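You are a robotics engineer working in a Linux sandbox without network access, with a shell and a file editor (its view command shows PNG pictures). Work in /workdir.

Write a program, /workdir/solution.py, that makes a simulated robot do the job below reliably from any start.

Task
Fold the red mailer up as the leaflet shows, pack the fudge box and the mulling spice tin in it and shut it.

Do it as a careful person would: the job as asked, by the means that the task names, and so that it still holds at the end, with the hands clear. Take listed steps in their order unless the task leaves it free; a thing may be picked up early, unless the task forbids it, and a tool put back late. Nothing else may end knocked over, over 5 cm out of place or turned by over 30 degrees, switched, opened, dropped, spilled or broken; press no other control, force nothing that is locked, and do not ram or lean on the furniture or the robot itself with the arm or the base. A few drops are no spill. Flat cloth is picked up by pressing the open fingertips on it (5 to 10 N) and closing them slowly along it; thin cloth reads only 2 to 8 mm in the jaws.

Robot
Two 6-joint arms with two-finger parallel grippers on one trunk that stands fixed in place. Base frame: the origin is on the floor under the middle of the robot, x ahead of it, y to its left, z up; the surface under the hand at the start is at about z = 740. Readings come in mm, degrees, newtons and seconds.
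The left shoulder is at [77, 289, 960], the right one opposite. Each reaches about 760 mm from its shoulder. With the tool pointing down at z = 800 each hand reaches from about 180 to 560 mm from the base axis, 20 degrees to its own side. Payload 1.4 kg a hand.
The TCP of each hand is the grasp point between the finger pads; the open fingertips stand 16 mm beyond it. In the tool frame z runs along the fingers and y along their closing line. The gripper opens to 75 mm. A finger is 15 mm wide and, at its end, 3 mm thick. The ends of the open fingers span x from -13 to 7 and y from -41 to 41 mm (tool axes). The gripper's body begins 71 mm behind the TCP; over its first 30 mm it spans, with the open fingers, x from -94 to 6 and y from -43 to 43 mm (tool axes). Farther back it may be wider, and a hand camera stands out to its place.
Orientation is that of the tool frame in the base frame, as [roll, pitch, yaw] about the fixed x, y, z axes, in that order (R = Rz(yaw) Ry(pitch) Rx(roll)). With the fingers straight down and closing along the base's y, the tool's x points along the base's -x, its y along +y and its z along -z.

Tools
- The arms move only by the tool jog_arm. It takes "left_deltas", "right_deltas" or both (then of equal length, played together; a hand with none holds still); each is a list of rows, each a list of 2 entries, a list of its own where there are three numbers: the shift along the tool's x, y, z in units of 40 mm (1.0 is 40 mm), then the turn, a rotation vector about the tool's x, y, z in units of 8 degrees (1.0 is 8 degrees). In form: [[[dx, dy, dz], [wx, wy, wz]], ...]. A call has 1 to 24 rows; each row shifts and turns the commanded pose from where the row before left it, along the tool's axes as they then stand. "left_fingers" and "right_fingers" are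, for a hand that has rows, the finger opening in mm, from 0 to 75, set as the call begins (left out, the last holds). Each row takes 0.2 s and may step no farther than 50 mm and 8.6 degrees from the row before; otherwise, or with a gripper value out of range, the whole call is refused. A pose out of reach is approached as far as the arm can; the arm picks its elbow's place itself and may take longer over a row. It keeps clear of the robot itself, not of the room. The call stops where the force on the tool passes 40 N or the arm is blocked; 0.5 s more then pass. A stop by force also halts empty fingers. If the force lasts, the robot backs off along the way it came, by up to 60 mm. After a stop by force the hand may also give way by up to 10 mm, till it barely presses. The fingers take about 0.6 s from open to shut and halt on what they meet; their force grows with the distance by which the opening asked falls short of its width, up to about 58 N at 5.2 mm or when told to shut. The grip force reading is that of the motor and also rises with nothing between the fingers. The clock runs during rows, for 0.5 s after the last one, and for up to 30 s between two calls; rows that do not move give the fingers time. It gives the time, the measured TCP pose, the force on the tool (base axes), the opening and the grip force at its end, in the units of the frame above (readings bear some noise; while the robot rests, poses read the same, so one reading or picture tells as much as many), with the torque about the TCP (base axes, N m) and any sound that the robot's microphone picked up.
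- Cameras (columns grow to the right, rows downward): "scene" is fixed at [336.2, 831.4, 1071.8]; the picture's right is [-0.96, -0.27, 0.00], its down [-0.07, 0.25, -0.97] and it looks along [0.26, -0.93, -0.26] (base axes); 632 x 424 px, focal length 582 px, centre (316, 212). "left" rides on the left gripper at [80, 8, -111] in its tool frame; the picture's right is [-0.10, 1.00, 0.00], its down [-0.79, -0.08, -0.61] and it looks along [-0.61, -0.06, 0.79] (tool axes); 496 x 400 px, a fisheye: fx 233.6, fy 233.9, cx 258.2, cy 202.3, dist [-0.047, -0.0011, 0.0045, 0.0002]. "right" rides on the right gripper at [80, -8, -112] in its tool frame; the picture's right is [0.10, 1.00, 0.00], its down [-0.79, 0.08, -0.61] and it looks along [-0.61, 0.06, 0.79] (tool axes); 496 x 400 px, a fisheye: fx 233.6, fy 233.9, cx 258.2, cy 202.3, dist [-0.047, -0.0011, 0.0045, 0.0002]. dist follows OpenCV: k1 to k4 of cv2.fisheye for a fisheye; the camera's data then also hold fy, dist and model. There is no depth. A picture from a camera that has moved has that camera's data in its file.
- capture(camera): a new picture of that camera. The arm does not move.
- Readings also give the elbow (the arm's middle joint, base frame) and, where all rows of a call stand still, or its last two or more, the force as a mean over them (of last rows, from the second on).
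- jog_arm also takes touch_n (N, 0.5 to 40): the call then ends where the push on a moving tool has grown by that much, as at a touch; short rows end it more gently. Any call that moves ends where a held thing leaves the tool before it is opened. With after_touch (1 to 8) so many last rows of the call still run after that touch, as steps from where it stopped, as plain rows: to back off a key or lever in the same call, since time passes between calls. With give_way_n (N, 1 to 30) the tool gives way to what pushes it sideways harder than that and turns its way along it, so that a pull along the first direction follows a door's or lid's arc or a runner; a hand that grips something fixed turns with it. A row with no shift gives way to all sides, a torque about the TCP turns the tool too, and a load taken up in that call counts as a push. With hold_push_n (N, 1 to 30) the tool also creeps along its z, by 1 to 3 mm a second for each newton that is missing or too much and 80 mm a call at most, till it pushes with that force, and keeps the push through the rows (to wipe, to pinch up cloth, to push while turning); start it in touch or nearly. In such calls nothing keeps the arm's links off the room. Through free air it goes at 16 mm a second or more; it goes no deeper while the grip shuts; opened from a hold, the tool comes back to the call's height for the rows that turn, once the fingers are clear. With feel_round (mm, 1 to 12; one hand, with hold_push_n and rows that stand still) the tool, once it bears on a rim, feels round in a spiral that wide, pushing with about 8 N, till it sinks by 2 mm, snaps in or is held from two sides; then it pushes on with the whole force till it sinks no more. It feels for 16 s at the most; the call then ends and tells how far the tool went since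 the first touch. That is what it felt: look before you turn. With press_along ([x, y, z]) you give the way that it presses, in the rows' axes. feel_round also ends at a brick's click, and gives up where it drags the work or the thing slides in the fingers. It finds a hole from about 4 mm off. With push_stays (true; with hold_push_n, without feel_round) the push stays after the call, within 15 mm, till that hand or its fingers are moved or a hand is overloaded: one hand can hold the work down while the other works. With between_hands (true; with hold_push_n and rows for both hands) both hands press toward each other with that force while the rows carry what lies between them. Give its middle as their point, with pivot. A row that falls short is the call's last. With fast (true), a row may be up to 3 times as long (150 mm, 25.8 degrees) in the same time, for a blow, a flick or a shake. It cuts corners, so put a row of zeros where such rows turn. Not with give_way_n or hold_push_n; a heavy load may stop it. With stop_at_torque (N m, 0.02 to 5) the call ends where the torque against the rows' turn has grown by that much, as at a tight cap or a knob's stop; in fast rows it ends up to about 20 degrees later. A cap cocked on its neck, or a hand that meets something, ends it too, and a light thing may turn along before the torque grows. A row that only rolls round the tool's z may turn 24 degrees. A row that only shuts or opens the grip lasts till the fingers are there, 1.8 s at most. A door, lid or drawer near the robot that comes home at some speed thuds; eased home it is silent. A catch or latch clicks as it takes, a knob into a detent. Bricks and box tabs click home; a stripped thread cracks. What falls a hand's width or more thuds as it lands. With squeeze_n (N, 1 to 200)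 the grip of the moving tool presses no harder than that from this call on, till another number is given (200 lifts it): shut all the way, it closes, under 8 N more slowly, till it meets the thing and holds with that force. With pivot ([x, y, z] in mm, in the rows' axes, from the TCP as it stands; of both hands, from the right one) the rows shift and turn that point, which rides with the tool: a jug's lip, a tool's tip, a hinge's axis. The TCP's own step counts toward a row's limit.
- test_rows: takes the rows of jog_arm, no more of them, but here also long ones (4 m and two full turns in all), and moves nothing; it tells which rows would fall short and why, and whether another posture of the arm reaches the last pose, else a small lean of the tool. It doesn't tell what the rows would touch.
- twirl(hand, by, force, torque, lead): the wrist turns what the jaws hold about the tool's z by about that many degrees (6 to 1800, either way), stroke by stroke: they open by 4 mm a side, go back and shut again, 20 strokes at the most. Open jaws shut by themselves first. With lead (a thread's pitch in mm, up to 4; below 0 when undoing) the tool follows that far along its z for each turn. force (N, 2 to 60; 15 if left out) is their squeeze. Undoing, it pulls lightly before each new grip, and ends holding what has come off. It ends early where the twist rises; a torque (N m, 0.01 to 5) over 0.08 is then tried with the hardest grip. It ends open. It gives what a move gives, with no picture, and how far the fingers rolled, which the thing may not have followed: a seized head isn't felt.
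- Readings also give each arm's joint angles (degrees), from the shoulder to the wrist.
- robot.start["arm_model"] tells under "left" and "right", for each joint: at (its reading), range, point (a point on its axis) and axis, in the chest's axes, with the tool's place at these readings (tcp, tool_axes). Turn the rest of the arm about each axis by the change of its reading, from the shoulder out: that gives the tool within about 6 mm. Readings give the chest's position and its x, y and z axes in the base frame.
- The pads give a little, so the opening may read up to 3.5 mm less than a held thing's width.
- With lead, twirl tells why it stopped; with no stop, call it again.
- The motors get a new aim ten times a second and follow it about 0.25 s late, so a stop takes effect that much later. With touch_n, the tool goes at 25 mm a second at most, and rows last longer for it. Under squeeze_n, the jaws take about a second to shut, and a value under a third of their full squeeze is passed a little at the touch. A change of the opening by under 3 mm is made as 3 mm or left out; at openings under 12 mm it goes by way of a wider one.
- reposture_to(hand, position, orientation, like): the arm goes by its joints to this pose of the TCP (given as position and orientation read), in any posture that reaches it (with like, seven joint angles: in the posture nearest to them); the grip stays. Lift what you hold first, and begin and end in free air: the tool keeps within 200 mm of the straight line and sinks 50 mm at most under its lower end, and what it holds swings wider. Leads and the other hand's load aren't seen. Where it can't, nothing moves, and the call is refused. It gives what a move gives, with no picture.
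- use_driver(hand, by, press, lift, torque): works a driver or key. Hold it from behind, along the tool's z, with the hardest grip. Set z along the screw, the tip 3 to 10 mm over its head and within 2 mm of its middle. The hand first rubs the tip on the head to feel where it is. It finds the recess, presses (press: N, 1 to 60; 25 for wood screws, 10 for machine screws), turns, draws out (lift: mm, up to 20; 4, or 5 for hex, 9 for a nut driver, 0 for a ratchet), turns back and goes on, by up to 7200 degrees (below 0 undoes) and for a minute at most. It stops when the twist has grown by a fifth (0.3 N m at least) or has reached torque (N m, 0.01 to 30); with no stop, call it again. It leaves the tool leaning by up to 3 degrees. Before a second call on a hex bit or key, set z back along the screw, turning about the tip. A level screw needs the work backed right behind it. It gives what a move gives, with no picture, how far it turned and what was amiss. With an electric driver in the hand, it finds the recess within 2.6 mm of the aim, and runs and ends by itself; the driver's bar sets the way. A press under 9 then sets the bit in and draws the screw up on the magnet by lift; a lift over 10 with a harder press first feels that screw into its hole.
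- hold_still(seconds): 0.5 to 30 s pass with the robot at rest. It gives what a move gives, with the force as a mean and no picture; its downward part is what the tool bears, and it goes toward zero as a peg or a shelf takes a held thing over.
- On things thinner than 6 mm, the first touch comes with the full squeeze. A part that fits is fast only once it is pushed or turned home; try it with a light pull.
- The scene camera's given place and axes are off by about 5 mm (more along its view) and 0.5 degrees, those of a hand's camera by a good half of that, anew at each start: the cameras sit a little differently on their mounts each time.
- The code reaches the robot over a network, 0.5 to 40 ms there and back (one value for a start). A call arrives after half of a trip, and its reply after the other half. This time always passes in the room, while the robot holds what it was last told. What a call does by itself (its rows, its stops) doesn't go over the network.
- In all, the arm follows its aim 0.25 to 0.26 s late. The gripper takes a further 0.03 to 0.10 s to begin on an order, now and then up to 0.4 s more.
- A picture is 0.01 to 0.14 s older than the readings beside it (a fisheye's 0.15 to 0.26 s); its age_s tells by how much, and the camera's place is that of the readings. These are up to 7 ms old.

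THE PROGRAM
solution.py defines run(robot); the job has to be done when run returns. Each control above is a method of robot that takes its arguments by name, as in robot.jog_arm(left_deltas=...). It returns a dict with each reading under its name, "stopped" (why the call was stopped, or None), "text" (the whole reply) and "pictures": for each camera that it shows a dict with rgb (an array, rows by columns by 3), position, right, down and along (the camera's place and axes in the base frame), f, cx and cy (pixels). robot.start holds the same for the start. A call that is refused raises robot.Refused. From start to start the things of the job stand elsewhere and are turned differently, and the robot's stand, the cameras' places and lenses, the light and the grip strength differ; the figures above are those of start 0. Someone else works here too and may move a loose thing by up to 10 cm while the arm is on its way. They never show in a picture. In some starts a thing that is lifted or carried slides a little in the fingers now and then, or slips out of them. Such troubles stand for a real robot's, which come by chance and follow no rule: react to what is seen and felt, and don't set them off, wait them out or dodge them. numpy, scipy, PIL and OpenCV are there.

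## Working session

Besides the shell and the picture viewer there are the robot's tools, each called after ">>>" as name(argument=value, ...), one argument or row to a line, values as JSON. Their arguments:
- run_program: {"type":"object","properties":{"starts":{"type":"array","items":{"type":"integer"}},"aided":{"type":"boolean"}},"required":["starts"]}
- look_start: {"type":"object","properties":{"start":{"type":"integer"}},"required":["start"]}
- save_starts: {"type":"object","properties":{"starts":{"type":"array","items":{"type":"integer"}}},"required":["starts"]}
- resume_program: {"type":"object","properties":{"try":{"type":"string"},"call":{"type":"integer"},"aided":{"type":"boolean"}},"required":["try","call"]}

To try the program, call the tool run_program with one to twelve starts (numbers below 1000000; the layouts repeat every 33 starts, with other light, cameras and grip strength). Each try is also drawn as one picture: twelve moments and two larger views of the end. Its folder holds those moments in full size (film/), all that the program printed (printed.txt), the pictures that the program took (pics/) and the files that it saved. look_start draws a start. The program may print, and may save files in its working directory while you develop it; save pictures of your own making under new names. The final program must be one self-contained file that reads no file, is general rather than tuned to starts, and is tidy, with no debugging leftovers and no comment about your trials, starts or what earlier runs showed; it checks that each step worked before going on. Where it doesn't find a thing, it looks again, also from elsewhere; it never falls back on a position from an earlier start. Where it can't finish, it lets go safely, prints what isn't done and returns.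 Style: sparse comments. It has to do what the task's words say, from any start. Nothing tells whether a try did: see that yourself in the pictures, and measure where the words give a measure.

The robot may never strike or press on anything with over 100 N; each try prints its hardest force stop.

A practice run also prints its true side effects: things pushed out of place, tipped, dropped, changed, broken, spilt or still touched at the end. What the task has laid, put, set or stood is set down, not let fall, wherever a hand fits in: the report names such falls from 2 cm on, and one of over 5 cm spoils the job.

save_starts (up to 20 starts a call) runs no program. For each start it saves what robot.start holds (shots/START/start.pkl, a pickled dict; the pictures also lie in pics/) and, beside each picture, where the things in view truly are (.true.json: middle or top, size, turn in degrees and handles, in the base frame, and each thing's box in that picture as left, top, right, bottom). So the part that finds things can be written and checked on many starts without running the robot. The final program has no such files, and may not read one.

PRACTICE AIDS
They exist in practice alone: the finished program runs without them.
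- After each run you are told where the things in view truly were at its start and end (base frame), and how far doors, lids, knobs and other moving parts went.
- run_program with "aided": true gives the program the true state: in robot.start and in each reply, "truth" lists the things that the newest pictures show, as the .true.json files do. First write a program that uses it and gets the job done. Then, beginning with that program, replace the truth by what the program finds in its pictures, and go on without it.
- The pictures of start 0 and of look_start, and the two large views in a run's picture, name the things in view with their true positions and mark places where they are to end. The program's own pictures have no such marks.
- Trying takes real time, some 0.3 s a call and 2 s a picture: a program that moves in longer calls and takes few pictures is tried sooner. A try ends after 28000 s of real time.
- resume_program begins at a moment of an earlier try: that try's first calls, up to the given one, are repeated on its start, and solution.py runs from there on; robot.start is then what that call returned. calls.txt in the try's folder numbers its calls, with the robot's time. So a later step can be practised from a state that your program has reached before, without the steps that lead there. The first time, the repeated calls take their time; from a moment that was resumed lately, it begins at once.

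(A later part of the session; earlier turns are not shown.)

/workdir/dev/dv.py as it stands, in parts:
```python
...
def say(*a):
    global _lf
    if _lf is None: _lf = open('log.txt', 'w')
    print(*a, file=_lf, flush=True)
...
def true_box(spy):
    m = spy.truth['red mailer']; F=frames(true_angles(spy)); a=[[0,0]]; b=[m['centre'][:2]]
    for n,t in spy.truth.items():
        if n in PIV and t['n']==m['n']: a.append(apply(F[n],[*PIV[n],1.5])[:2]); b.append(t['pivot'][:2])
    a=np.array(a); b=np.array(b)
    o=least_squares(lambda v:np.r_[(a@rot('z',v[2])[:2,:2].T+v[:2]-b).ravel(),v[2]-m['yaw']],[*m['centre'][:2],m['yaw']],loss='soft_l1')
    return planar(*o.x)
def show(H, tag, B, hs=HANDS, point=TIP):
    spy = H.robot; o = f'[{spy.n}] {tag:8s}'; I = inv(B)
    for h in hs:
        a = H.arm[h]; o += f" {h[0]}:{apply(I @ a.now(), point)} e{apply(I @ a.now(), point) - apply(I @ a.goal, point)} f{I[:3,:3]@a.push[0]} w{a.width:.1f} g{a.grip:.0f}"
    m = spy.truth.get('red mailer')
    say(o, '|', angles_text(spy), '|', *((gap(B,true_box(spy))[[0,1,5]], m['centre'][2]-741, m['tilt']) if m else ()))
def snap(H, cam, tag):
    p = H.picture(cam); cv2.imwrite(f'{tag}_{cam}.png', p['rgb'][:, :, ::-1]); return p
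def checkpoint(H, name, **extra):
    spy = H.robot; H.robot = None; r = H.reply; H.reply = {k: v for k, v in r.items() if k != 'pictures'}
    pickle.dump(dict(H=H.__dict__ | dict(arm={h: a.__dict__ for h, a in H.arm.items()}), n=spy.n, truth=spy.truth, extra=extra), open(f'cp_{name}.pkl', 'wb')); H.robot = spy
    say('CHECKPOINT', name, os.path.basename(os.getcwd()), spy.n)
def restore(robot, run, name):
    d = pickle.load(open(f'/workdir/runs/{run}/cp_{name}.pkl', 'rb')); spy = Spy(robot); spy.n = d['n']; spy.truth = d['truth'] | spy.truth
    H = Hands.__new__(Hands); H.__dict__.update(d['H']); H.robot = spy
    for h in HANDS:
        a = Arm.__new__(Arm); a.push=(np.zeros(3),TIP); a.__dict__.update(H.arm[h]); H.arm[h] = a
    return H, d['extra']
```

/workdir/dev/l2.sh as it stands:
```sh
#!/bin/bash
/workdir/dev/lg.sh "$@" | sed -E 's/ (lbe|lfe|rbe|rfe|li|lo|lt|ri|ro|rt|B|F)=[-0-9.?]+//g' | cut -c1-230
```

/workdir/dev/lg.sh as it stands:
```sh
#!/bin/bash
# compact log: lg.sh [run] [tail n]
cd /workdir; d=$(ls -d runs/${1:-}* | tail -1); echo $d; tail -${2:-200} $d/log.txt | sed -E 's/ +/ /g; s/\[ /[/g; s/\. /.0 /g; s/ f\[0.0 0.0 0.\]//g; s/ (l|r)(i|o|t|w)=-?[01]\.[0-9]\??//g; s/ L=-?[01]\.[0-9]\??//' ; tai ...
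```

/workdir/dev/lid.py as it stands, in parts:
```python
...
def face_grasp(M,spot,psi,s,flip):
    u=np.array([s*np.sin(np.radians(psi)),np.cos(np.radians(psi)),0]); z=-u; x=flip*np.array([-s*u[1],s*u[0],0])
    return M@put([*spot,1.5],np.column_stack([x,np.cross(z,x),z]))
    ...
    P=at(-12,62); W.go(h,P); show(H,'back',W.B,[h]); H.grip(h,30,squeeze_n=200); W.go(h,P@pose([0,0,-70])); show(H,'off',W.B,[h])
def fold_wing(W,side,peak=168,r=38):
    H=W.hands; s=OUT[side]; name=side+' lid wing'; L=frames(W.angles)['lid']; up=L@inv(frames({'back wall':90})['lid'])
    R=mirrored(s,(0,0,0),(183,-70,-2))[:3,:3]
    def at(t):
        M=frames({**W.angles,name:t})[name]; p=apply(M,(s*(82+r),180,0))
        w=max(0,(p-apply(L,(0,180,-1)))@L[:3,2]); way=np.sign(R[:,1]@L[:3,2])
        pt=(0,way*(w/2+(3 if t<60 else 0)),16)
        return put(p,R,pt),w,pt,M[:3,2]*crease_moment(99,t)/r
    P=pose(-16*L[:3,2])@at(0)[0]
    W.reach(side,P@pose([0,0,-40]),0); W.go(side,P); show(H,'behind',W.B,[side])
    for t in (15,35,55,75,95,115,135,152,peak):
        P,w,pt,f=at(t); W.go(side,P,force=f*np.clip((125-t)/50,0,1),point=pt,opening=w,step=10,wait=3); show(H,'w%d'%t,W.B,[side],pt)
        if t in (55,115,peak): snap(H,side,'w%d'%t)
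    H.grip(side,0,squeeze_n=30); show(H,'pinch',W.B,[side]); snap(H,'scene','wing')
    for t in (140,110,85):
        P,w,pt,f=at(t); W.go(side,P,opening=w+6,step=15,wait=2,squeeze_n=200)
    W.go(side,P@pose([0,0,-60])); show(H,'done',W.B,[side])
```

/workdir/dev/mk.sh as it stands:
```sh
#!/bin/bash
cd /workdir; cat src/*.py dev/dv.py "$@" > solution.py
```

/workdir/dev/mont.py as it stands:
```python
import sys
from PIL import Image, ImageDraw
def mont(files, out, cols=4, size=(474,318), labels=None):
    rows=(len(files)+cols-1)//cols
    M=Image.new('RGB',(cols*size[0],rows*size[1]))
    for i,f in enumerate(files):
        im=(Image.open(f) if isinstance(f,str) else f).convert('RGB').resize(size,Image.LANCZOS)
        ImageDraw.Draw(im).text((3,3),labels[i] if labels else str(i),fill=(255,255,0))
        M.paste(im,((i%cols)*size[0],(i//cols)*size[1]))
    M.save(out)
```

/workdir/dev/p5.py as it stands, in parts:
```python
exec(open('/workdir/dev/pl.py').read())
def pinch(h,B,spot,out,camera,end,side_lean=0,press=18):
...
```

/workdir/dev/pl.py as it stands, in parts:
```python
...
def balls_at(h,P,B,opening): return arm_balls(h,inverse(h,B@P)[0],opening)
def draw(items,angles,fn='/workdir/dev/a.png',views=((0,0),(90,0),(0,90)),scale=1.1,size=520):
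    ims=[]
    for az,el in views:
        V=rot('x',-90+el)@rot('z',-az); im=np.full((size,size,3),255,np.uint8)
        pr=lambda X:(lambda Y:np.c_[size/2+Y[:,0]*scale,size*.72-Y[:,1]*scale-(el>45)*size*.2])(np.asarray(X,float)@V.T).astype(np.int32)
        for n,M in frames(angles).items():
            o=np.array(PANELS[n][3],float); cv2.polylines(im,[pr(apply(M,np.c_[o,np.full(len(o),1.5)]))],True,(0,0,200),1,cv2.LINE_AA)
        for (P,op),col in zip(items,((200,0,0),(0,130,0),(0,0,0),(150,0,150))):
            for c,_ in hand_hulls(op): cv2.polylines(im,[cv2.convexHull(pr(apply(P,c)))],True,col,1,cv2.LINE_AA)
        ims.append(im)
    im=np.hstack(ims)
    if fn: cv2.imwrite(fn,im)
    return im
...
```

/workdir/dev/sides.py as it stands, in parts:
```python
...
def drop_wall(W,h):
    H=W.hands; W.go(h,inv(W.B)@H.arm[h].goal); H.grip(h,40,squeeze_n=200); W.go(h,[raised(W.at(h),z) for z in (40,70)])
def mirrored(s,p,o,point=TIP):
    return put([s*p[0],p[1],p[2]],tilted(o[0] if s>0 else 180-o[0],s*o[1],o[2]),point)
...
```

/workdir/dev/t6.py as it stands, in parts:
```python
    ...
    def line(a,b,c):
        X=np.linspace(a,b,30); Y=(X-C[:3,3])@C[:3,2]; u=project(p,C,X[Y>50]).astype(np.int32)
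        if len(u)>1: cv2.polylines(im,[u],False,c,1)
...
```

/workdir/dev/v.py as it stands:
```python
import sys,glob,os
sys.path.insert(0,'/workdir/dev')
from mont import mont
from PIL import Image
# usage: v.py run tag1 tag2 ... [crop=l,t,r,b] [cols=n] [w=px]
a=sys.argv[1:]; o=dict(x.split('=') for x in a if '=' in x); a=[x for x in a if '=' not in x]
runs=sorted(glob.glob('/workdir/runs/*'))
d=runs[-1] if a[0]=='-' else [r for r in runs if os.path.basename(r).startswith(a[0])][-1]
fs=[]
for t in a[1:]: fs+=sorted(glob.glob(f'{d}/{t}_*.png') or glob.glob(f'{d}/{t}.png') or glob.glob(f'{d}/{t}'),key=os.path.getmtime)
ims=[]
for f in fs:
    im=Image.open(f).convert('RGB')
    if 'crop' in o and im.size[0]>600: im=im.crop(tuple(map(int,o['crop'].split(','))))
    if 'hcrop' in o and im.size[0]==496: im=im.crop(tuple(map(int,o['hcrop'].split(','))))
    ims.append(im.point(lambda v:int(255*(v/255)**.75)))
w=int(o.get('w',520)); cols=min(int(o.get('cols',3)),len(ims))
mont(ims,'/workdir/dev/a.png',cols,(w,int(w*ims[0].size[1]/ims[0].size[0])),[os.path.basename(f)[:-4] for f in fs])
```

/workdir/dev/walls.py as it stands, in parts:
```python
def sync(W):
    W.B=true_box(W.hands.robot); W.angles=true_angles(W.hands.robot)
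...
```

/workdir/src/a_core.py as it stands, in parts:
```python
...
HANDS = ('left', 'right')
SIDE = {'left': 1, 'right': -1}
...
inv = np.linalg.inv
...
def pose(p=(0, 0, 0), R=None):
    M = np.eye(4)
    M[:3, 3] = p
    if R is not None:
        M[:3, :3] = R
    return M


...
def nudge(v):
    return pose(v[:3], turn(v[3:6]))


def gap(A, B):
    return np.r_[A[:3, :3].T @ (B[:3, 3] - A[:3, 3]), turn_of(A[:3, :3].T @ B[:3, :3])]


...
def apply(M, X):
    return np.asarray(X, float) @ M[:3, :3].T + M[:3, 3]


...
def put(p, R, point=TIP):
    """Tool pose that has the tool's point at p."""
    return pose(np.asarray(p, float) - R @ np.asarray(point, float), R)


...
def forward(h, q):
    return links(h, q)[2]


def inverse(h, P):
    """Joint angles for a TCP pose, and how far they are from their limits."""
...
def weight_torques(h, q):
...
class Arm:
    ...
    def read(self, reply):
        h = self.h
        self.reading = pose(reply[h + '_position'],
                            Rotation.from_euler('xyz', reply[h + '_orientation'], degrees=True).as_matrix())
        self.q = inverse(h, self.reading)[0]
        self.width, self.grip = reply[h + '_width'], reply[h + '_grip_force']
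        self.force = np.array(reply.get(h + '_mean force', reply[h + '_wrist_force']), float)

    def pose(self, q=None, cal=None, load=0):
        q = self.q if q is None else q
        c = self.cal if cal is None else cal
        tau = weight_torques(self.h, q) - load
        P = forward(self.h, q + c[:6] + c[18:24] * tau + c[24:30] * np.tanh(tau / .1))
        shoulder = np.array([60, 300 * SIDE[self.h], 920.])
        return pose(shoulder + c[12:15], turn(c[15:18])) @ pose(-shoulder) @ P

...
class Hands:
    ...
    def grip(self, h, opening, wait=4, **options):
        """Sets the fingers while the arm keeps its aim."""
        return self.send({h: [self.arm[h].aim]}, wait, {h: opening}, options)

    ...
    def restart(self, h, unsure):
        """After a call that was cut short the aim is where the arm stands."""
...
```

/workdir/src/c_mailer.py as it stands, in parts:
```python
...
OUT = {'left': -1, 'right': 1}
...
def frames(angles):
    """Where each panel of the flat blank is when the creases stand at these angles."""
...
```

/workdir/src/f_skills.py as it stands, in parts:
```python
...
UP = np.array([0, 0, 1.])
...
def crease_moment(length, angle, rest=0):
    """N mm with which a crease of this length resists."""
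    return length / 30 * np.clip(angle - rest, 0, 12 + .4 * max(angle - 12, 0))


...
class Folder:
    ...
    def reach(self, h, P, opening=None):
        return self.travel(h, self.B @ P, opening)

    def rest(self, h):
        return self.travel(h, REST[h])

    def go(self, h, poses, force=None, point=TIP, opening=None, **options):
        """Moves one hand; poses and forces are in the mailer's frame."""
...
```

>>> run_program(
  starts=[2,13],
  aided=true,
)

```text
start 2: the program ran to its end; ended at 168 s after 89 calls; force stops 0; side effects: none; picture: runs/055_start2/film.png
truly, at the start (base frame, mm): red mailer middle [394.0, 55.0, 741.0], turned -88.0 degrees; fudge box middle [485.0, 322.0, 749.0], turned 28.0 degrees; red mailer inside top [398.0, 55.0, 743.0], turned -88.0 degrees; mulling spice tin middle [320.0, -296.0, 749.0], turned -126.0 degrees; red mailer right front ear middle [312.0, -63.0, 741.0], turned to -0.0 degrees (shut 90.0, open 0.0); red mailer right inner wall middle [402.0, -139.0, 741.0], turned to 0.0 degrees (shut 90.0, open 0.0); red mailer right wall top middle [401.0, -105.0, 741.0], turned to 0.0 degrees (shut 90.0, open 0.0); red mailer right outer wall middle [399.0, -70.0, 741.0], turned to -0.0 degrees (shut 90.0, open 0.0); red mailer front wall middle [306.0, 51.0, 741.0], turned to 0.0 degrees (shut 90.0, open 0.0); red mailer right back ear middle [485.0, -56.0, 741.0], turned to 0.0 degrees (shut 90.0, open 0.0); red mailer back wall middle [482.0, 59.0, 741.0], turned to -0.0 degrees (shut 90.0, open 0.0); red mailer right lid wing middle [573.0, -43.0, 741.0], turned to 0.0 degrees (shut 90.0, open 0.0); red mailer left front ear middle [303.0, 166.0, 741.0], turned to -0.0 degrees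 (shut 90.0, open 0.0); red mailer left outer wall middle [389.0, 180.0, 741.0], turned to -0.0 degrees (shut 90.0, open 0.0); red mailer lid middle [568.0, 62.0, 741.0], turned to -0.0 degrees (shut 90.0, open 0.0); red mailer left inner wall middle [386.0, 249.0, 741.0], turned to 0.0 degrees (shut 90.0, open 0.0)
truly, at the end (base frame, mm): red mailer middle [394.0, 55.0, 741.0], turned -88.0 degrees; fudge box middle [485.0, 322.0, 749.0], turned 28.0 degrees; red mailer inside top [398.0, 55.0, 743.0], turned -88.0 degrees; mulling spice tin middle [320.0, -296.0, 749.0], turned -126.0 degrees; red mailer right inner wall middle [402.0, -139.0, 741.0], turned to 0.0 degrees (shut 90.0, open 0.0); red mailer right wall top middle [401.0, -105.0, 741.0], turned to 0.0 degrees (shut 90.0, open 0.0); red mailer right outer wall middle [399.0, -70.0, 741.0], turned to -0.0 degrees (shut 90.0, open 0.0); red mailer right back ear middle [485.0, -56.0, 741.0], turned to 0.0 degrees (shut 90.0, open 0.0); red mailer right front ear middle [312.0, -63.0, 741.0], turned to -0.0 degrees (shut 90.0, open 0.0); red mailer right lid wing middle [573.0, -43.0, 741.0], turned to 0.0 degrees (shut 90.0, open 0.0); red mailer left front ear middle [303.0, 166.0, 741.0], turned to -0.0 degrees (shut 90.0, open 0.0); red mailer front wall middle [306.0, 51.0, 741.0], turned to 0.0 degrees (shut 90.0, open 0.0); red mailer back wall middle [482.0, 59.0, 741.0], turned to -0.0 degrees (shut 90.0, open 0.0); red mailer left outer wall middle [389.0, 180.0, 741.0], turned to -0.0 degrees (shut 90.0, open 0.0); red mailer left wall top middle [388.0, 215.0, 741.0], turned to 0.0 degrees (shut 90.0, open 0.0); red mailer left inner wall middle [386.0, 249.0, 741.0], turned to 0.0 degrees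 (shut 90.0, open 0.0)
truly, parts that move: red mailer right front ear turns from 90 (shut) to 0 (open) degrees: -0 at the start, -0 to -0 on the way, -0 at the end; red mailer right inner wall turns from 90 (shut) to 0 (open) degrees: 0 at the start, 0 to 0 on the way, 0 at the end; red mailer right wall top turns from 90 (shut) to 0 (open) degrees: 0 at the start, 0 to 0 on the way, 0 at the end; red mailer right outer wall turns from 90 (shut) to 0 (open) degrees: -0 at the start, -0 to -0 on the way, -0 at the end; red mailer front wall turns from 90 (shut) to 0 (open) degrees: 0 at the start, 0 to 0 on the way, 0 at the end; red mailer right back ear turns from 90 (shut) to 0 (open) degrees: 0 at the start, 0 to 0 on the way, 0 at the end; red mailer back wall turns from 90 (shut) to 0 (open) degrees: -0 at the start, -0 to -0 on the way, -0 at the end; red mailer right lid wing turns from 90 (shut) to 0 (open) degrees: 0 at the start, 0 to 0 on the way, 0 at the end

start 13: the program ran to its end; ended at 168 s after 89 calls; force stops 0; side effects: none; picture: runs/055_start13/film.png
truly, at the start (base frame, mm): red mailer middle [406.0, 78.0, 741.0], turned -74.0 degrees; fudge box middle [277.0, 409.0, 749.0], turned -10.0 degrees; red mailer inside top [410.0, 79.0, 743.0], turned -74.0 degrees; mulling spice tin middle [468.0, -221.0, 749.0], turned 7.0 degrees; red mailer left inner wall middle [351.0, 264.0, 741.0], turned to 0.0 degrees (shut 90.0, open 0.0); red mailer right front ear middle [356.0, -57.0, 741.0], turned to -0.0 degrees (shut 90.0, open 0.0); red mailer left wall top middle [361.0, 232.0, 741.0], turned to 0.0 degrees (shut 90.0, open 0.0); red mailer left outer wall middle [371.0, 198.0, 741.0], turned to -0.0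 degrees (shut 90.0, open 0.0); red mailer right outer wall middle [442.0, -42.0, 741.0], turned to -0.0 degrees (shut 90.0, open 0.0); red mailer front wall middle [322.0, 53.0, 741.0], turned to 0.0 degrees (shut 90.0, open 0.0); red mailer right wall top middle [452.0, -75.0, 741.0], turned to 0.0 degrees (shut 90.0, open 0.0); red mailer left back ear middle [457.0, 213.0, 741.0], turned to 0.0 degrees (shut 90.0, open 0.0); red mailer left front ear middle [291.0, 164.0, 741.0], turned to -0.0 degrees (shut 90.0, open 0.0); red mailer right inner wall middle [461.0, -108.0, 741.0], turned to 0.0 degrees (shut 90.0, open 0.0); red mailer left lid wing middle [544.0, 229.0, 741.0], turned to 0.0 degrees (shut 90.0, open 0.0); red mailer right back ear middle [522.0, -7.0, 741.0], turned to 0.0 degrees (shut 90.0, open 0.0)
truly, at the end (base frame, mm): red mailer middle [406.0, 78.0, 741.0], turned -74.0 degrees; fudge box middle [277.0, 409.0, 749.0], turned -10.0 degrees; red mailer inside top [410.0, 79.0, 743.0], turned -74.0 degrees; mulling spice tin middle [468.0, -221.0, 749.0], turned 7.0 degrees; red mailer left inner wall middle [351.0, 264.0, 741.0], turned to 0.0 degrees (shut 90.0, open 0.0); red mailer left wall top middle [361.0, 232.0, 741.0], turned to 0.0 degrees (shut 90.0, open 0.0); red mailer left back ear middle [457.0, 213.0, 741.0], turned to 0.0 degrees (shut 90.0, open 0.0); red mailer left outer wall middle [371.0, 198.0, 741.0], turned to -0.0 degrees (shut 90.0, open 0.0); red mailer left lid wing middle [544.0, 229.0, 741.0], turned to 0.0 degrees (shut 90.0, open 0.0); red mailer left front ear middle [291.0, 164.0, 741.0], turned to -0.0 degrees (shut 90.0, open 0.0); red mailer back wall middle [491.0, 103.0, 741.0], turned to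 -0.0 degrees (shut 90.0, open 0.0); red mailer lid middle [574.0, 128.0, 741.0], turned to -0.0 degrees (shut 90.0, open 0.0); red mailer tuck flap middle [653.0, 151.0, 741.0], turned to -0.0 degrees (shut 90.0, open 0.0); red mailer front wall middle [322.0, 53.0, 741.0], turned to 0.0 degrees (shut 90.0, open 0.0); red mailer right lid wing middle [604.0, 27.0, 741.0], turned to 0.0 degrees (shut 90.0, open 0.0); red mailer right back ear middle [522.0, -7.0, 741.0], turned to 0.0 degrees (shut 90.0, open 0.0)
truly, parts that move: red mailer left inner wall turns from 90 (shut) to 0 (open) degrees: 0 at the start, 0 to 0 on the way, 0 at the end; red mailer right front ear turns from 90 (shut) to 0 (open) degrees: -0 at the start, -0 to -0 on the way, -0 at the end; red mailer left wall top turns from 90 (shut) to 0 (open) degrees: 0 at the start, 0 to 0 on the way, 0 at the end; red mailer left outer wall turns from 90 (shut) to 0 (open) degrees: -0 at the start, -0 to -0 on the way, -0 at the end; red mailer right outer wall turns from 90 (shut) to 0 (open) degrees: -0 at the start, -0 to -0 on the way, -0 at the end; red mailer front wall turns from 90 (shut) to 0 (open) degrees: 0 at the start, 0 to 0 on the way, 0 at the end; red mailer right wall top turns from 90 (shut) to 0 (open) degrees: 0 at the start, 0 to 0 on the way, 0 at the end; red mailer left back ear turns from 90 (shut) to 0 (open) degrees: 0 at the start, 0 to 0 on the way, 0 at the end
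```

```bash
cd /workdir; cat > dev/t10.py <<'EOF'
exec(open('/workdir/dev/pl.py').read())
import pickle, matplotlib; matplotlib.use('Agg'); import matplotlib.pyplot as plt
np.set_printoptions(precision=2)
fig,ax=plt.subplots(4,6,figsize=(18,10))
for r,(run,h) in enumerate((a,b) for a in ('055_start2','055_start13') for b in HANDS):
    D=[d for d in pickle.load(open(f'runs/{run}/servo.pkl','rb')) if d[0]==h and d[1]]
    c0,c1,q0,q1,q2=[np.array([d[i] for d in D]) for i in (2,3,4,5,6)]
    tau=np.array([weight_torques(h,q) for q in q1]); lag=c1-q1; mv=q1-q0
    print(run,h,len(D),'creep',np.abs(q2-q1).max(0))
    for j in range(6):
        m=np.abs(mv[:,j])>.3; a=ax[r,j]; a.scatter(tau[m,j],lag[m,j],c=np.where(mv[m,j]>0,'r','b'),s=np.clip(np.abs(mv[m,j])*3,4,40)); a.grid()
        A=np.c_[np.ones(m.sum()),np.sign(mv[m,j]),tau[m,j],np.abs(tau[m,j])*np.sign(mv[m,j])]; x=np.linalg.lstsq(A,lag[m,j],rcond=None)[0]; print(' ',j,x,(A@x-lag[m,j]).std().round(2))
plt.tight_layout(); plt.savefig('dev/a.png',dpi=75)
EOF
python3 dev/t10.py
```

```text
Traceback (most recent call last):
  File "/workdir/dev/t10.py", line 2, in <module>
    import pickle, matplotlib; matplotlib.use('Agg'); import matplotlib.pyplot as plt
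    ^^^^^^^^^^^^^^^^^^^^^^^^^
ModuleNotFoundError: No module named 'matplotlib'
```

View /workdir/dev/a.png

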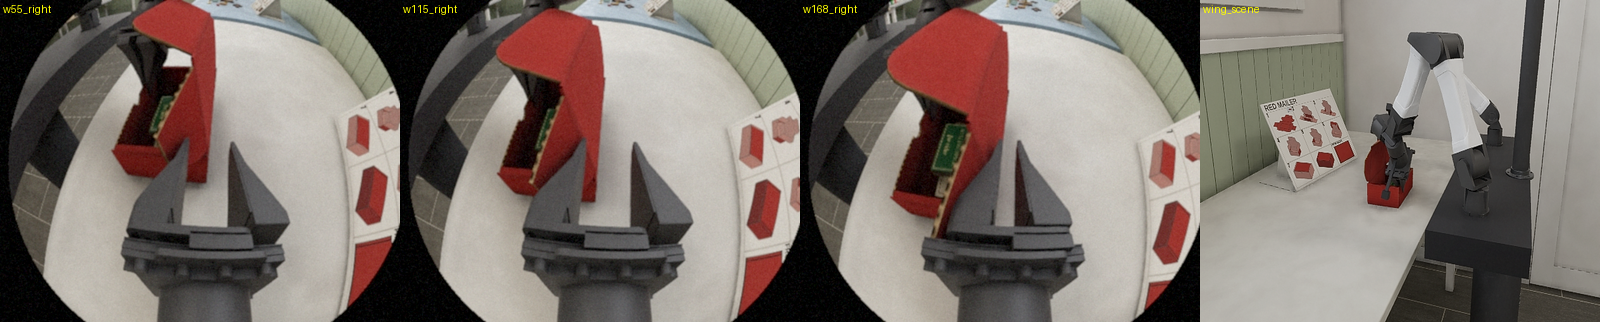

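```bash
cd /workdir; cat > dev/t10.py <<'EOF'
exec(open('/workdir/dev/pl.py').read())
import pickle
np.set_printoptions(precision=2)
im=np.full((4*200,6*220,3),255,np.uint8)
for r,(run,h) in enumerate((a,b) for a in ('055_start2','055_start13') for b in HANDS):
    D=[d for d in pickle.load(open(f'runs/{run}/servo.pkl','rb')) if d[0]==h and d[1]]
    c0,c1,q0,q1,q2=[np.array([d[i] for d in D]) for i in (2,3,4,5,6)]
    tau=np.array([weight_torques(h,q) for q in q1]); lag=c1-q1; mv=q1-q0
    print(run,h,len(D),'creep',np.abs(q2-q1).max(0))
    for j in range(6):
        m=np.abs(mv[:,j])>.3; sc=100/(np.abs(tau[:,j]).max()+1e-3)
        for k in range(-3,4): cv2.line(im,(j*220+5,r*200+100-30*k),(j*220+215,r*200+100-30*k),(0,0,0) if k==0 else (210,210,210))
        for t,l,v in zip(tau[m,j],lag[m,j],mv[m,j]): cv2.circle(im,(int(j*220+110+t*sc),int(r*200+100-30*l)),2 if abs(v)>2 else 1,(0,0,255) if v>0 else (255,0,0),-1)
        A=np.c_[np.ones(m.sum()),np.sign(mv[m,j]),tau[m,j],np.abs(tau[m,j])*np.sign(mv[m,j])]; x=np.linalg.lstsq(A,lag[m,j],rcond=None)[0]; print(' ',j,x,(A@x-lag[m,j]).std().round(2),'taumax',np.abs(tau[:,j]).max().round(1))
cv2.imwrite('dev/a.png',im)
EOF
python3 dev/t10.py
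```

```text
055_start2 left 70 creep [0.1  0.12 0.08 0.19 0.09 0.22]
  0 [0.09 0.26 0.   0.  ] 0.24 taumax 0.0
  1 [ 0.2   0.05 -0.07  0.08] 0.19 taumax 6.5
  2 [ 0.11  0.32 -0.05  0.05] 0.22 taumax 5.4
  3 [ 0.11  0.31 -0.19  0.18] 0.3 taumax 1.2
  4 [ 0.01  0.35 -0.45  0.46] 0.19 taumax 0.4
  5 [ 0.06  0.24 -0.    0.  ] 0.3 taumax 0.0
055_start2 right 70 creep [0.07 0.09 0.11 0.18 0.15 0.13]
  0 [-0.07  0.23  0.    0.  ] 0.14 taumax 0.0
  1 [-0.08  0.22  0.    0.07] 0.2 taumax 11.1
  2 [ 0.17 -0.15 -0.02  0.15] 0.23 taumax 5.3
  3 [-0.06  0.25 -0.15  0.35] 0.27 taumax 1.3
  4 [-0.01  0.38 -0.3   0.68] 0.14 taumax 0.4
  5 [-0.08  0.42 -0.    0.  ] 0.24 taumax 0.0
055_start13 left 70 creep [0.1  0.1  0.15 0.24 0.17 0.14]
  0 [0.19 0.27 0.   0.  ] 0.15 taumax 0.0
  1 [ 0.37  0.25 -0.05  0.06] 0.22 taumax 7.2
  2 [-0.31 -0.29 -0.    0.18] 0.28 taumax 5.3
  3 [ 0.21  0.22 -0.13  0.24] 0.45 taumax 1.3
  4 [ 0.05  0.37 -0.11  0.45] 0.17 taumax 0.4
  5 [ 0.24  0.42  0.   -0.  ] 0.31 taumax 0.0
055_start13 right 70 creep [0.13 0.07 0.1  0.15 0.1  0.1 ]
  0 [-0.01  0.26  0.    0.  ] 0.21 taumax 0.0
  1 [-0.09  0.07 -0.01  0.07] 0.27 taumax 11.1
  2 [-1.37  0.69  0.26 -0.04] 0.31 taumax 5.2
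  3 [ 0.15  0.29 -0.06  0.53] 0.31 taumax 1.3
  4 [ 0.02  0.32 -0.02  0.78] 0.16 taumax 0.4
  5 [-0.07  0.43 -0.    0.  ] 0.22 taumax 0.0
```

View /workdir/dev/a.png

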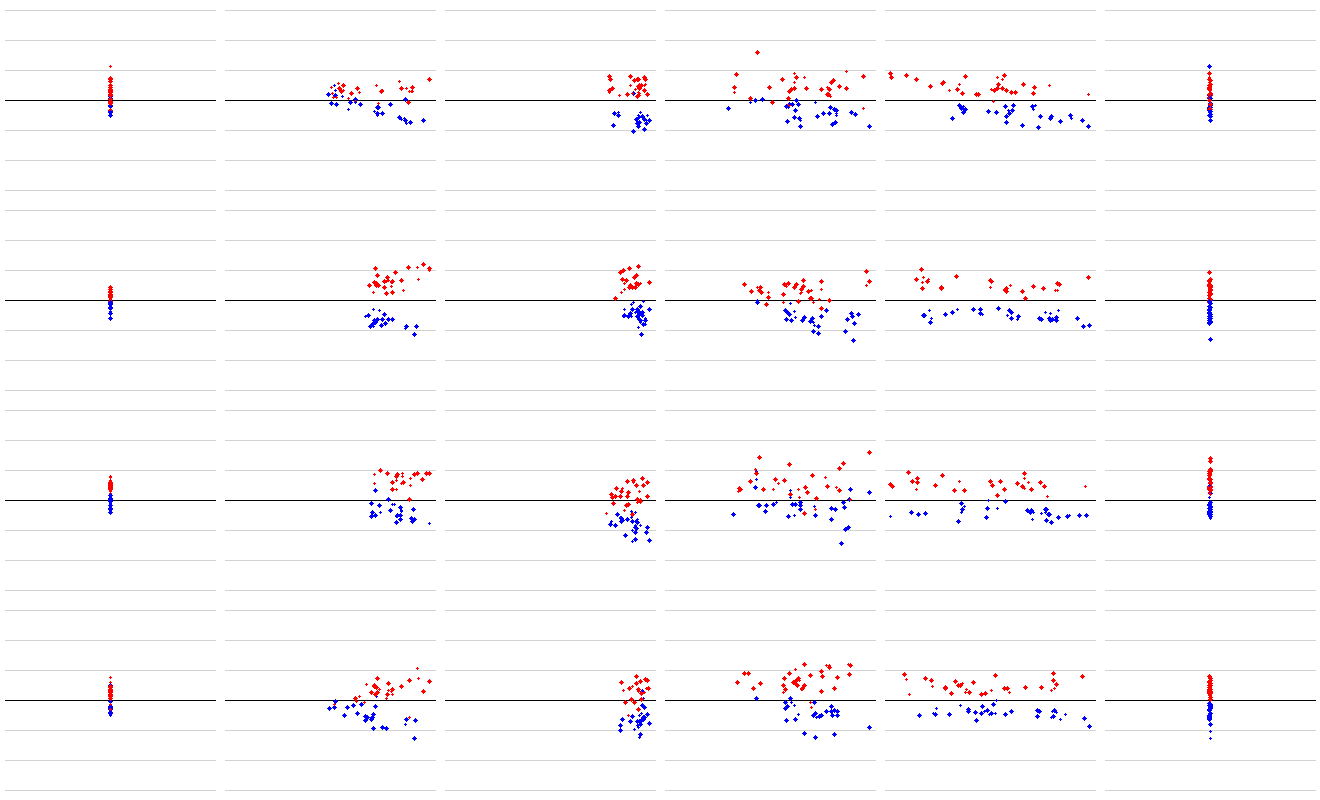

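```bash
cd /workdir; cat > dev/t11.py <<'EOF'
exec(open('/workdir/dev/pl.py').read())
import pickle,sys
np.set_printoptions(precision=2)
for run,h in ((a,b) for a in sys.argv[1:] for b in HANDS):
    D=[d for d in pickle.load(open(f'runs/{run}/servo.pkl','rb')) if d[0]==h and d[1]]
    c0,c1,q0,q1,q2=[np.array([d[i] for d in D]) for i in (2,3,4,5,6)]
    tau=np.abs([weight_torques(h,q) for q in q1]); mv=q1-q0; m=np.abs(mv)>.3
    O=pose([300,300*SIDE[h],950])
    def f(v,k=1):
        E=O@nudge(v[:6]*k)@inv(O); lag=np.array([inverse(h,E@forward(h,c))[0] for c in c1])-q1
        return (lag-np.sign(mv)*(v[6:12]+v[12:18]*tau))*m
    for k in (0,1):
        o=least_squares(lambda v:np.r_[f(v,k).ravel(),v*1e-2],np.zeros(18),loss='soft_l1',f_scale=.2)
        print(run,h,'E',o.x[:6],'fr',o.x[6:12],o.x[13:17],'res',np.sqrt((f(o.x,k)**2).sum(0)/m.sum(0)))
EOF
python3 dev/t11.py 055_start2 055_start13
```

```text
055_start2 left E [0. 0. 0. 0. 0. 0.] fr [0.29 0.07 0.13 0.24 0.29 0.26] [0.08 0.09 0.28 0.99] res [0.25 0.23 0.24 0.32 0.2  0.31]
055_start2 left E [ 0.18  0.36 -0.25 -0.02 -0.04 -0.  ] fr [0.26 0.04 0.21 0.24 0.29 0.26] [0.09 0.07 0.29 1.01] res [0.23 0.2  0.22 0.32 0.2  0.3 ]
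055_start2 right E [0. 0. 0. 0. 0. 0.] fr [0.21 0.24 0.05 0.26 0.36 0.42] [0.07 0.1  0.35 0.85] res [0.15 0.21 0.25 0.3  0.15 0.25]
055_start2 right E [-0.01  0.34  0.01 -0.02  0.15  0.  ] fr [ 0.23  0.16 -0.11  0.32  0.35  0.42] [0.08 0.14 0.26 0.86] res [0.12 0.2  0.25 0.26 0.16 0.23]
055_start13 left E [0. 0. 0. 0. 0. 0.] fr [ 0.3   0.08 -0.54  0.27  0.37  0.42] [0.1  0.25 0.11 0.45] res [0.24 0.26 0.42 0.48 0.18 0.39]
055_start13 left E [-1.2   0.77 -0.63  0.01  0.03  0.02] fr [ 0.28  0.14 -0.38  0.22  0.36  0.43] [0.08 0.21 0.18 0.46] res [0.13 0.23 0.27 0.4  0.16 0.26]
055_start13 right E [0. 0. 0. 0. 0. 0.] fr [0.27 0.13 0.91 0.35 0.3  0.4 ] [ 0.05 -0.08  0.43  0.84] res [0.21 0.31 0.37 0.33 0.16 0.23]
055_start13 right E [ 0.1   0.15 -1.05  0.06  0.1  -0.05] fr [0.28 0.09 0.99 0.26 0.31 0.42] [ 0.07 -0.1   0.59  0.76] res [0.2  0.28 0.33 0.31 0.17 0.21]
```

```bash
cd /workdir; python3 - <<'EOF'
s=open('dev/lid.py').read()
a=s.index("def fold_wing")
s=s[:a]+'''def fold_wing(W,side):
    H=W.hands; s=OUT[side]; name=side+' lid wing'; L=frames(W.angles)['lid']; n=L[:3,2]
    R=mirrored(s,(0,0,0),(183,-70,-2))[:3,:3]; way=np.sign(R[:,1]@n)
    def at(x,d,w):
        pt=(0,way*w/2,16); return put(apply(L,(s*x,180,1.5+d)),R,pt),pt
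    P=at(120,-20,0)[0]
    W.reach(side,P@pose([0,0,-40]),0); W.go(side,P); show(H,'behind',W.B,[side])
    for t,x,d,w in ((15,120,12,16),(35,115,33,38),(55,106,44,49),(75,95,48,53),(95,80,47,52),(115,65,42,47),(135,54,32,37),(150,48,22,26),(165,45,13,15)):
        P,pt=at(x,d,w); f=frames({**W.angles,name:t})[name][:3,2]*crease_moment(99,t)/38
        if t>100: f=f-n*(f@n)*min(1,(t-95)/30)
        W.go(side,P,force=f,point=pt,opening=w,step=10,wait=3); show(H,'w%d'%t,W.B,[side],pt)
        if t in (55,115,165): snap(H,side,'w%d'%t)
    H.grip(side,0,squeeze_n=25); show(H,'pinch',W.B,[side]); snap(H,'scene','wing')
    for x,d,w in ((52,30,38),(70,48,56),(98,52,60)):
        W.go(side,at(x,d,w)[0],opening=w,step=15,wait=2,squeeze_n=200)
    W.go(side,at(x,d,w)[0]@pose([0,0,-50])); show(H,'done',W.B,[side])
'''
open('dev/lid.py','w').write(s)
EOF
cat > dev/e28.py <<'EOF'
def run(robot):
    H,x=restore(robot,'053_start2','tuck'); spy=H.robot; W=Folder(H,true_box(spy)); sync(W)
    for h in HANDS:
        a=H.arm[h]; say(h,'lag',(inverse(h,a.aim)[0]-a.q)*10,gap(a.reading,a.aim))
    a=H.arm['right']; r0=a.reading.copy(); H.restart('right',True); say(gap(r0,a.reading),H.reply['time'],H.reply['text'][-300:])
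    fold_wing(W,'right'); sync(W); checkpoint(H,'rwing',B=W.B)
EOF
dev/mk.sh dev/flat.py dev/walls.py dev/sides.py dev/lid.py dev/e28.py
```

```text
(no output)
```

>>> resume_program(
  try="053_start2",
  call=368,
  aided=true,
)

```text
start 2: the program ran to its end; ended at 604 s after 22 calls; force stops 0; side effects: gift box front is still touched; picture: runs/056_start2/film.png
truly, at the start (base frame, mm): red mailer middle [394.0, 55.0, 741.0], turned -88.0 degrees; fudge box middle [485.0, 322.0, 749.0], turned 28.0 degrees; red mailer inside top [398.0, 55.0, 743.0], turned -88.0 degrees; mulling spice tin middle [320.0, -296.0, 749.0], turned -126.0 degrees; red mailer right front ear middle [312.0, -63.0, 741.0], turned to -0.0 degrees (shut 90.0, open 0.0); red mailer right inner wall middle [402.0, -139.0, 741.0], turned to 0.0 degrees (shut 90.0, open 0.0); red mailer right wall top middle [401.0, -105.0, 741.0], turned to 0.0 degrees (shut 90.0, open 0.0); red mailer right outer wall middle [399.0, -70.0, 741.0], turned to -0.0 degrees (shut 90.0, open 0.0); red mailer front wall middle [306.0, 51.0, 741.0], turned to 0.0 degrees (shut 90.0, open 0.0); red mailer right back ear middle [485.0, -56.0, 741.0], turned to 0.0 degrees (shut 90.0, open 0.0); red mailer back wall middle [482.0, 59.0, 741.0], turned to -0.0 degrees (shut 90.0, open 0.0); red mailer right lid wing middle [573.0, -43.0, 741.0], turned to 0.0 degrees (shut 90.0, open 0.0); red mailer left front ear middle [303.0, 166.0, 741.0], turned to -0.0 degrees (shut 90.0, open 0.0); red mailer left outer wall middle [389.0, 180.0, 741.0], turned to -0.0 degrees (shut 90.0, open 0.0); red mailer lid middle [568.0, 62.0, 741.0], turned to -0.0 degrees (shut 90.0, open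 0.0); red mailer left inner wall middle [386.0, 249.0, 741.0], turned to 0.0 degrees (shut 90.0, open 0.0)
truly, at the end (base frame, mm): red mailer middle [387.0, -6.0, 741.0], turned -93.0 degrees; fudge box middle [386.0, -13.0, 752.0], turned -93.0 degrees; mulling spice tin middle [380.0, -9.0, 770.0], turned -94.0 degrees; red mailer front wall middle [331.0, -3.0, 773.0], turned to 91.0 degrees (shut 90.0, open 0.0); red mailer right lid wing middle [427.0, -113.0, 859.0], turned to 14.9 degrees (shut 90.0, open 0.0); red mailer left inner wall middle [392.0, 80.0, 774.0], turned to 89.4 degrees (shut 90.0, open 0.0); red mailer left wall top middle [392.0, 84.0, 805.0], turned to 89.9 degrees (shut 90.0, open 0.0); red mailer left outer wall middle [392.0, 87.0, 773.0], turned to 89.6 degrees (shut 90.0, open 0.0); red mailer right wall top middle [382.0, -96.0, 805.0], turned to 78.8 degrees (shut 90.0, open 0.0); red mailer back wall middle [443.0, -10.0, 773.0], turned to 91.1 degrees (shut 90.0, open 0.0); red mailer lid middle [439.0, -9.0, 859.0], turned to 2.8 degrees (shut 90.0, open 0.0); red mailer left lid wing middle [445.0, 96.0, 860.0], turned to -0.0 degrees (shut 90.0, open 0.0); red mailer right outer wall middle [382.0, -100.0, 773.0], turned to 89.7 degrees (shut 90.0, open 0.0); red mailer right inner wall middle [382.0, -93.0, 775.0], turned to 100.4 degrees (shut 90.0, open 0.0); red mailer tuck flap middle [411.0, -8.0, 929.0], turned to 52.6 degrees (shut 90.0, open 0.0); mailer leaflet middle [806.0, -120.0, 873.0], turned -99.0 degrees
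truly, parts that move: red mailer right front ear turns from 90 (shut) to 0 (open) degrees: -0 at the start, -0 to -0 on the way, -0 at the end; red mailer right inner wall turns from 90 (shut) to 0 (open) degrees: 0 at the start, 0 to 100.4 on the way, 100.4 at the end; red mailer right wall top turns from 90 (shut) to 0 (open) degrees: 0 at the start, 0 to 78.8 on the way, 78.8 at the end; red mailer right outer wall turns from 90 (shut) to 0 (open) degrees: -0 at the start, -0 to 89.7 on the way, 89.7 at the end; red mailer front wall turns from 90 (shut) to 0 (open) degrees: 0 at the start, 0 to 91.2 on the way, 91 at the end; red mailer right back ear turns from 90 (shut) to 0 (open) degrees: 0 at the start, 0 to 0 on the way, 0 at the end; red mailer back wall turns from 90 (shut) to 0 (open) degrees: -0 at the start, -0 to 91.2 on the way, 91.1 at the end; red mailer right lid wing turns from 90 (shut) to 0 (open) degrees: 0 at the start, 0 to 34.2 on the way, 14.9 at the end
```

```bash
cd /workdir; dev/l2.sh; python3 dev/v.py - w55 w115 w165 wing cols=4 w=400
```

```text
runs/056_start2
left lag [0.6 17.1 7.8 28.7 21.7 0.4] [24.3 -15.9 2.8 2.1 4.5 -3.0 ]
right lag [-0.2 -25.0 19.7 -26.1 1.7 1.5] [-5.0 -7.0 -8.1 2.8 -0.6 -1.1]
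[-0.2 0.3 0.4 -0.1 0.0 0.0 ] 572.5 .7]
right_torque: [-0.01, 0.04, -0.03]
right_width: 30.2
right_grip_force: 0.1
right_joint angles: [24.9, -5.3, 0.0, 136.7, -7.5, 66.0, -74.4]
right_elbow: [56.2, -302.1, 1223.2]
chest position: [-0.1, 0.1, 960.2]
chest axes: [[1.0, 0.0, 0.0001], [0.0, 1.0, 0.0], [-0.0001, 0.0, 1.0]]
stops so far: 1
[372] behind r:[119.7 86.3 124.8] e[-0.3 0.2 3.4] w0.0 g40 | L=-7.5 T=53.6? | [-0.0 -0.1 0.0 ] 0.0 0
[373] w15 r:[119.6 54.9 124.9] e[-0.4 0.4 -1.1] f[-0.3 -1.1 0.2] w15.9 g0 | rw=8.3 T=53.6? | [-0.1 -0.6 -0.1] 1.0 1
[374] w35 r:[118.5 36.8 126.7] e[3.5 3.1 -2.4] f[-1.1 -1.5 0.2] w37.8 g0 | L=5.9 rw=14.8 T=53.6? | [0.8 -2.4 -0.8] 2.0 1
[375] w55 r:[110.3 26.2 129.5] e[4.3 3.4 -1.3] f[-2.1 -1.4 0.2] w48.6 g0 | L=10.0 rw=25.9 T=53.6? | [0.9 -2.9 -1.1] 2.0 2
[377] w75 r:[100.1 24.5 131.5] e[5.1 5.7 0.1] f[-3.1 -0.8 0.1] w52.4 g0 | L=12.3 rw=34.2 T=53.4 | [0.8 -3.3 -1.0 ] 2.0 2
[378] w95 r:[87.4 32.6 135.4] e[7.4 12.8 4.2] f[-3.9 0.3 -0.0 ] w52.4 g0 | L=13.6 rw=26.0 T=53.3 | [0.2 -2.9 -0.5] 2.0 2
[379] w115 r:[68.8 36.7 135.9] e[3.8 11.9 5.4] f[-4.2 0.6 -0.1] w47.0 g0 | L=16.0 rw=17.1 T=53.1 | [-0.3 -2.5 -0.2] 2.0 2
[381] w135 r:[57.0 42.6 135.1] e[3.0 7.9 6.1] f[-3.8 0.0 0.0 ] w37.0 g0 | L=13.4 rw=18.1 T=53.0 | [-0.5 -2.3 -0.3] 2.0 1
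[382] w150 r:[47.3 49.3 133.6] e[-0.7 4.7 6.1] f[-2.9 0.0 -0.0 ] w25.7 g0 | L=9.0 rw=18.5 T=52.9 | [-0.4 -2.4 -0.2] 1.0 1
[383] w165 r:[45.2 53.9 127.9] e[0.2 0.5 1.6] f[-1.6 0.0 -0.0 ] w14.6 g0 | L=8.0 rw=18.8 T=52.9 | [-0.4 -1.5 -0.2] 0.0 0
[385] pinch r:[44.8 61.2 127.8] e[0.1 0.2 1.4] f[-1.6 0.0 -0.0 ] w0.0 g20 | L=7.2 rw=20.0 T=52.9 | [-0.5 -1.5 -0.3] 0.0 0
[390] done r:[145.3 43.9 145.1] e[1.4 -2.3 -4.5] w59.4 g0 | L=2.8 rw=14.9 T=52.6 | [8.0 -14.4 -4.3] 0.0 0
CHECKPOINT rwing 056_start2 390
```

View /workdir/dev/a.png

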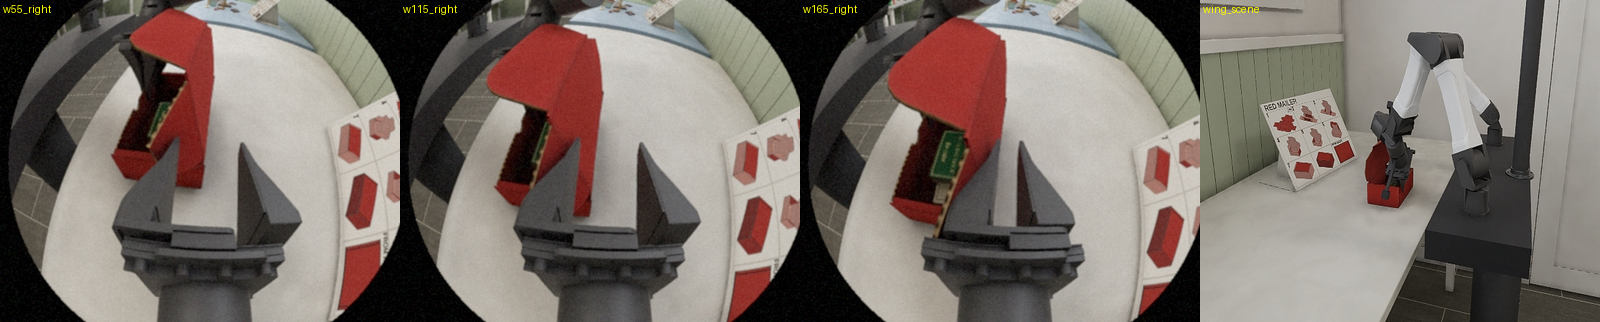

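```bash
cd /workdir
python3 - <<'EOF'
s=open('dev/lid.py').read()
s=s.replace("((15,120,12,16),(35,115,33,38),(55,106,44,49),(75,95,48,53),(95,80,47,52),(115,65,42,47),(135,54,32,37),(150,48,22,26),(165,45,13,15))",
 "((15,120,8,12),(35,115,24,29),(55,106,34,39),(75,95,40,45),(95,80,41,46),(115,65,38,43),(135,54,30,35),(150,48,22,26),(165,45,13,15))")
s=s.replace("((52,30,38),(70,48,56),(98,52,60))","((52,32,40),(70,50,58),(98,54,62))")
s+='''def take_tuck(W,h):
    H=W.hands; s=OUT[h]
    at=lambda l,t:face_grasp(frames({**W.angles,'lid':l,'tuck flap':t})['tuck flap'],(s*42,229+22),42,s,-1)
    P=at(W.angles['lid'],W.angles['tuck flap']); W.reach(h,P@pose([0,0,-60]),36); W.go(h,P,step=20); H.grip(h,0,wait=6,squeeze_n=30)
    W.go(h,at(0,W.angles['tuck flap']),force=-7*UP); show(H,'has tuck',W.B,[h])
def drop_tuck(W,h):
    H=W.hands; P=inv(W.B)@H.arm[h].goal; W.go(h,P); H.grip(h,30,squeeze_n=200); W.go(h,P@pose([0,0,-70])); show(H,'off',W.B,[h])
'''
open('dev/lid.py','w').write(s)
EOF
cat > dev/e28.py <<'EOF'
def run(robot):
    H,x=restore(robot,'053_start2','tuck'); spy=H.robot; W=Folder(H,true_box(spy)); sync(W)
    H.restart('right',True); drop_wall(W,'left'); H.restart('left',True); W.rest('left'); sync(W)
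    take_tuck(W,'right'); sync(W); checkpoint(H,'rtuck',B=W.B)
    fold_wing(W,'left'); sync(W); checkpoint(H,'lwing',B=W.B)
EOF
dev/mk.sh dev/flat.py dev/walls.py dev/sides.py dev/lid.py dev/e28.py
```

```text
(no output)
```

>>> resume_program(
  try="053_start2",
  call=368,
  aided=true,
)

```text
start 2: the program ran to its end; ended at 617 s after 31 calls; force stops 0; side effects: gift box flap is still touched; picture: runs/057_start2/film.png
truly, at the start (base frame, mm): red mailer middle [394.0, 55.0, 741.0], turned -88.0 degrees; fudge box middle [485.0, 322.0, 749.0], turned 28.0 degrees; red mailer inside top [398.0, 55.0, 743.0], turned -88.0 degrees; mulling spice tin middle [320.0, -296.0, 749.0], turned -126.0 degrees; red mailer right front ear middle [312.0, -63.0, 741.0], turned to -0.0 degrees (shut 90.0, open 0.0); red mailer right inner wall middle [402.0, -139.0, 741.0], turned to 0.0 degrees (shut 90.0, open 0.0); red mailer right wall top middle [401.0, -105.0, 741.0], turned to 0.0 degrees (shut 90.0, open 0.0); red mailer right outer wall middle [399.0, -70.0, 741.0], turned to -0.0 degrees (shut 90.0, open 0.0); red mailer front wall middle [306.0, 51.0, 741.0], turned to 0.0 degrees (shut 90.0, open 0.0); red mailer right back ear middle [485.0, -56.0, 741.0], turned to 0.0 degrees (shut 90.0, open 0.0); red mailer back wall middle [482.0, 59.0, 741.0], turned to -0.0 degrees (shut 90.0, open 0.0); red mailer right lid wing middle [573.0, -43.0, 741.0], turned to 0.0 degrees (shut 90.0, open 0.0); red mailer left front ear middle [303.0, 166.0, 741.0], turned to -0.0 degrees (shut 90.0, open 0.0); red mailer left outer wall middle [389.0, 180.0, 741.0], turned to -0.0 degrees (shut 90.0, open 0.0); red mailer lid middle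 [568.0, 62.0, 741.0], turned to -0.0 degrees (shut 90.0, open 0.0); red mailer left inner wall middle [386.0, 249.0, 741.0], turned to 0.0 degrees (shut 90.0, open 0.0)
truly, at the end (base frame, mm): red mailer middle [407.0, 1.0, 741.0], turned -87.0 degrees; fudge box middle [405.0, -7.0, 752.0], turned -86.0 degrees; red mailer inside top [411.0, 2.0, 743.0], turned -87.0 degrees; mulling spice tin middle [400.0, -3.0, 770.0], turned -87.0 degrees; red mailer tuck flap middle [437.0, 3.0, 931.0], turned to 52.3 degrees (shut 90.0, open 0.0); red mailer left lid wing middle [434.0, 83.0, 859.0], turned to 95.0 degrees (shut 90.0, open 0.0); red mailer right lid wing middle [466.0, -101.0, 860.0], turned to 0.0 degrees (shut 90.0, open 0.0); red mailer lid middle [461.0, 4.0, 859.0], turned to 0.1 degrees (shut 90.0, open 0.0); red mailer left wall top middle [402.0, 91.0, 805.0], turned to 89.9 degrees (shut 90.0, open 0.0); red mailer left outer wall middle [402.0, 95.0, 773.0], turned to 89.6 degrees (shut 90.0, open 0.0); red mailer left inner wall middle [403.0, 88.0, 774.0], turned to 89.4 degrees (shut 90.0, open 0.0); red mailer right wall top middle [411.0, -89.0, 805.0], turned to 78.8 degrees (shut 90.0, open 0.0); red mailer left front ear middle [371.0, 90.0, 772.0], turned to 89.5 degrees (shut 90.0, open 0.0); red mailer right inner wall middle [411.0, -85.0, 775.0], turned to 100.4 degrees (shut 90.0, open 0.0); red mailer right outer wall middle [412.0, -92.0, 773.0], turned to 89.7 degrees (shut 90.0, open 0.0); red mailer back wall middle [463.0, 4.0, 773.0], turned to 91.2 degrees (shut 90.0, open 0.0)
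truly, parts that move: red mailer right front ear turns from 90 (shut) to 0 (open) degrees: -0 at the start, -0 to -0 on the way, -0 at the end; red mailer right inner wall turns from 90 (shut) to 0 (open) degrees: 0 at the start, 0 to 100.4 on the way, 100.4 at the end; red mailer right wall top turns from 90 (shut) to 0 (open) degrees: 0 at the start, 0 to 78.8 on the way, 78.8 at the end; red mailer right outer wall turns from 90 (shut) to 0 (open) degrees: -0 at the start, -0 to 89.7 on the way, 89.7 at the end; red mailer front wall turns from 90 (shut) to 0 (open) degrees: 0 at the start, 0 to 89.9 on the way, 89.9 at the end; red mailer right back ear turns from 90 (shut) to 0 (open) degrees: 0 at the start, 0 to 0 on the way, 0 at the end; red mailer back wall turns from 90 (shut) to 0 (open) degrees: -0 at the start, -0 to 91.2 on the way, 91.2 at the end; red mailer right lid wing turns from 90 (shut) to 0 (open) degrees: 0 at the start, 0 to 0 on the way, 0 at the end
```

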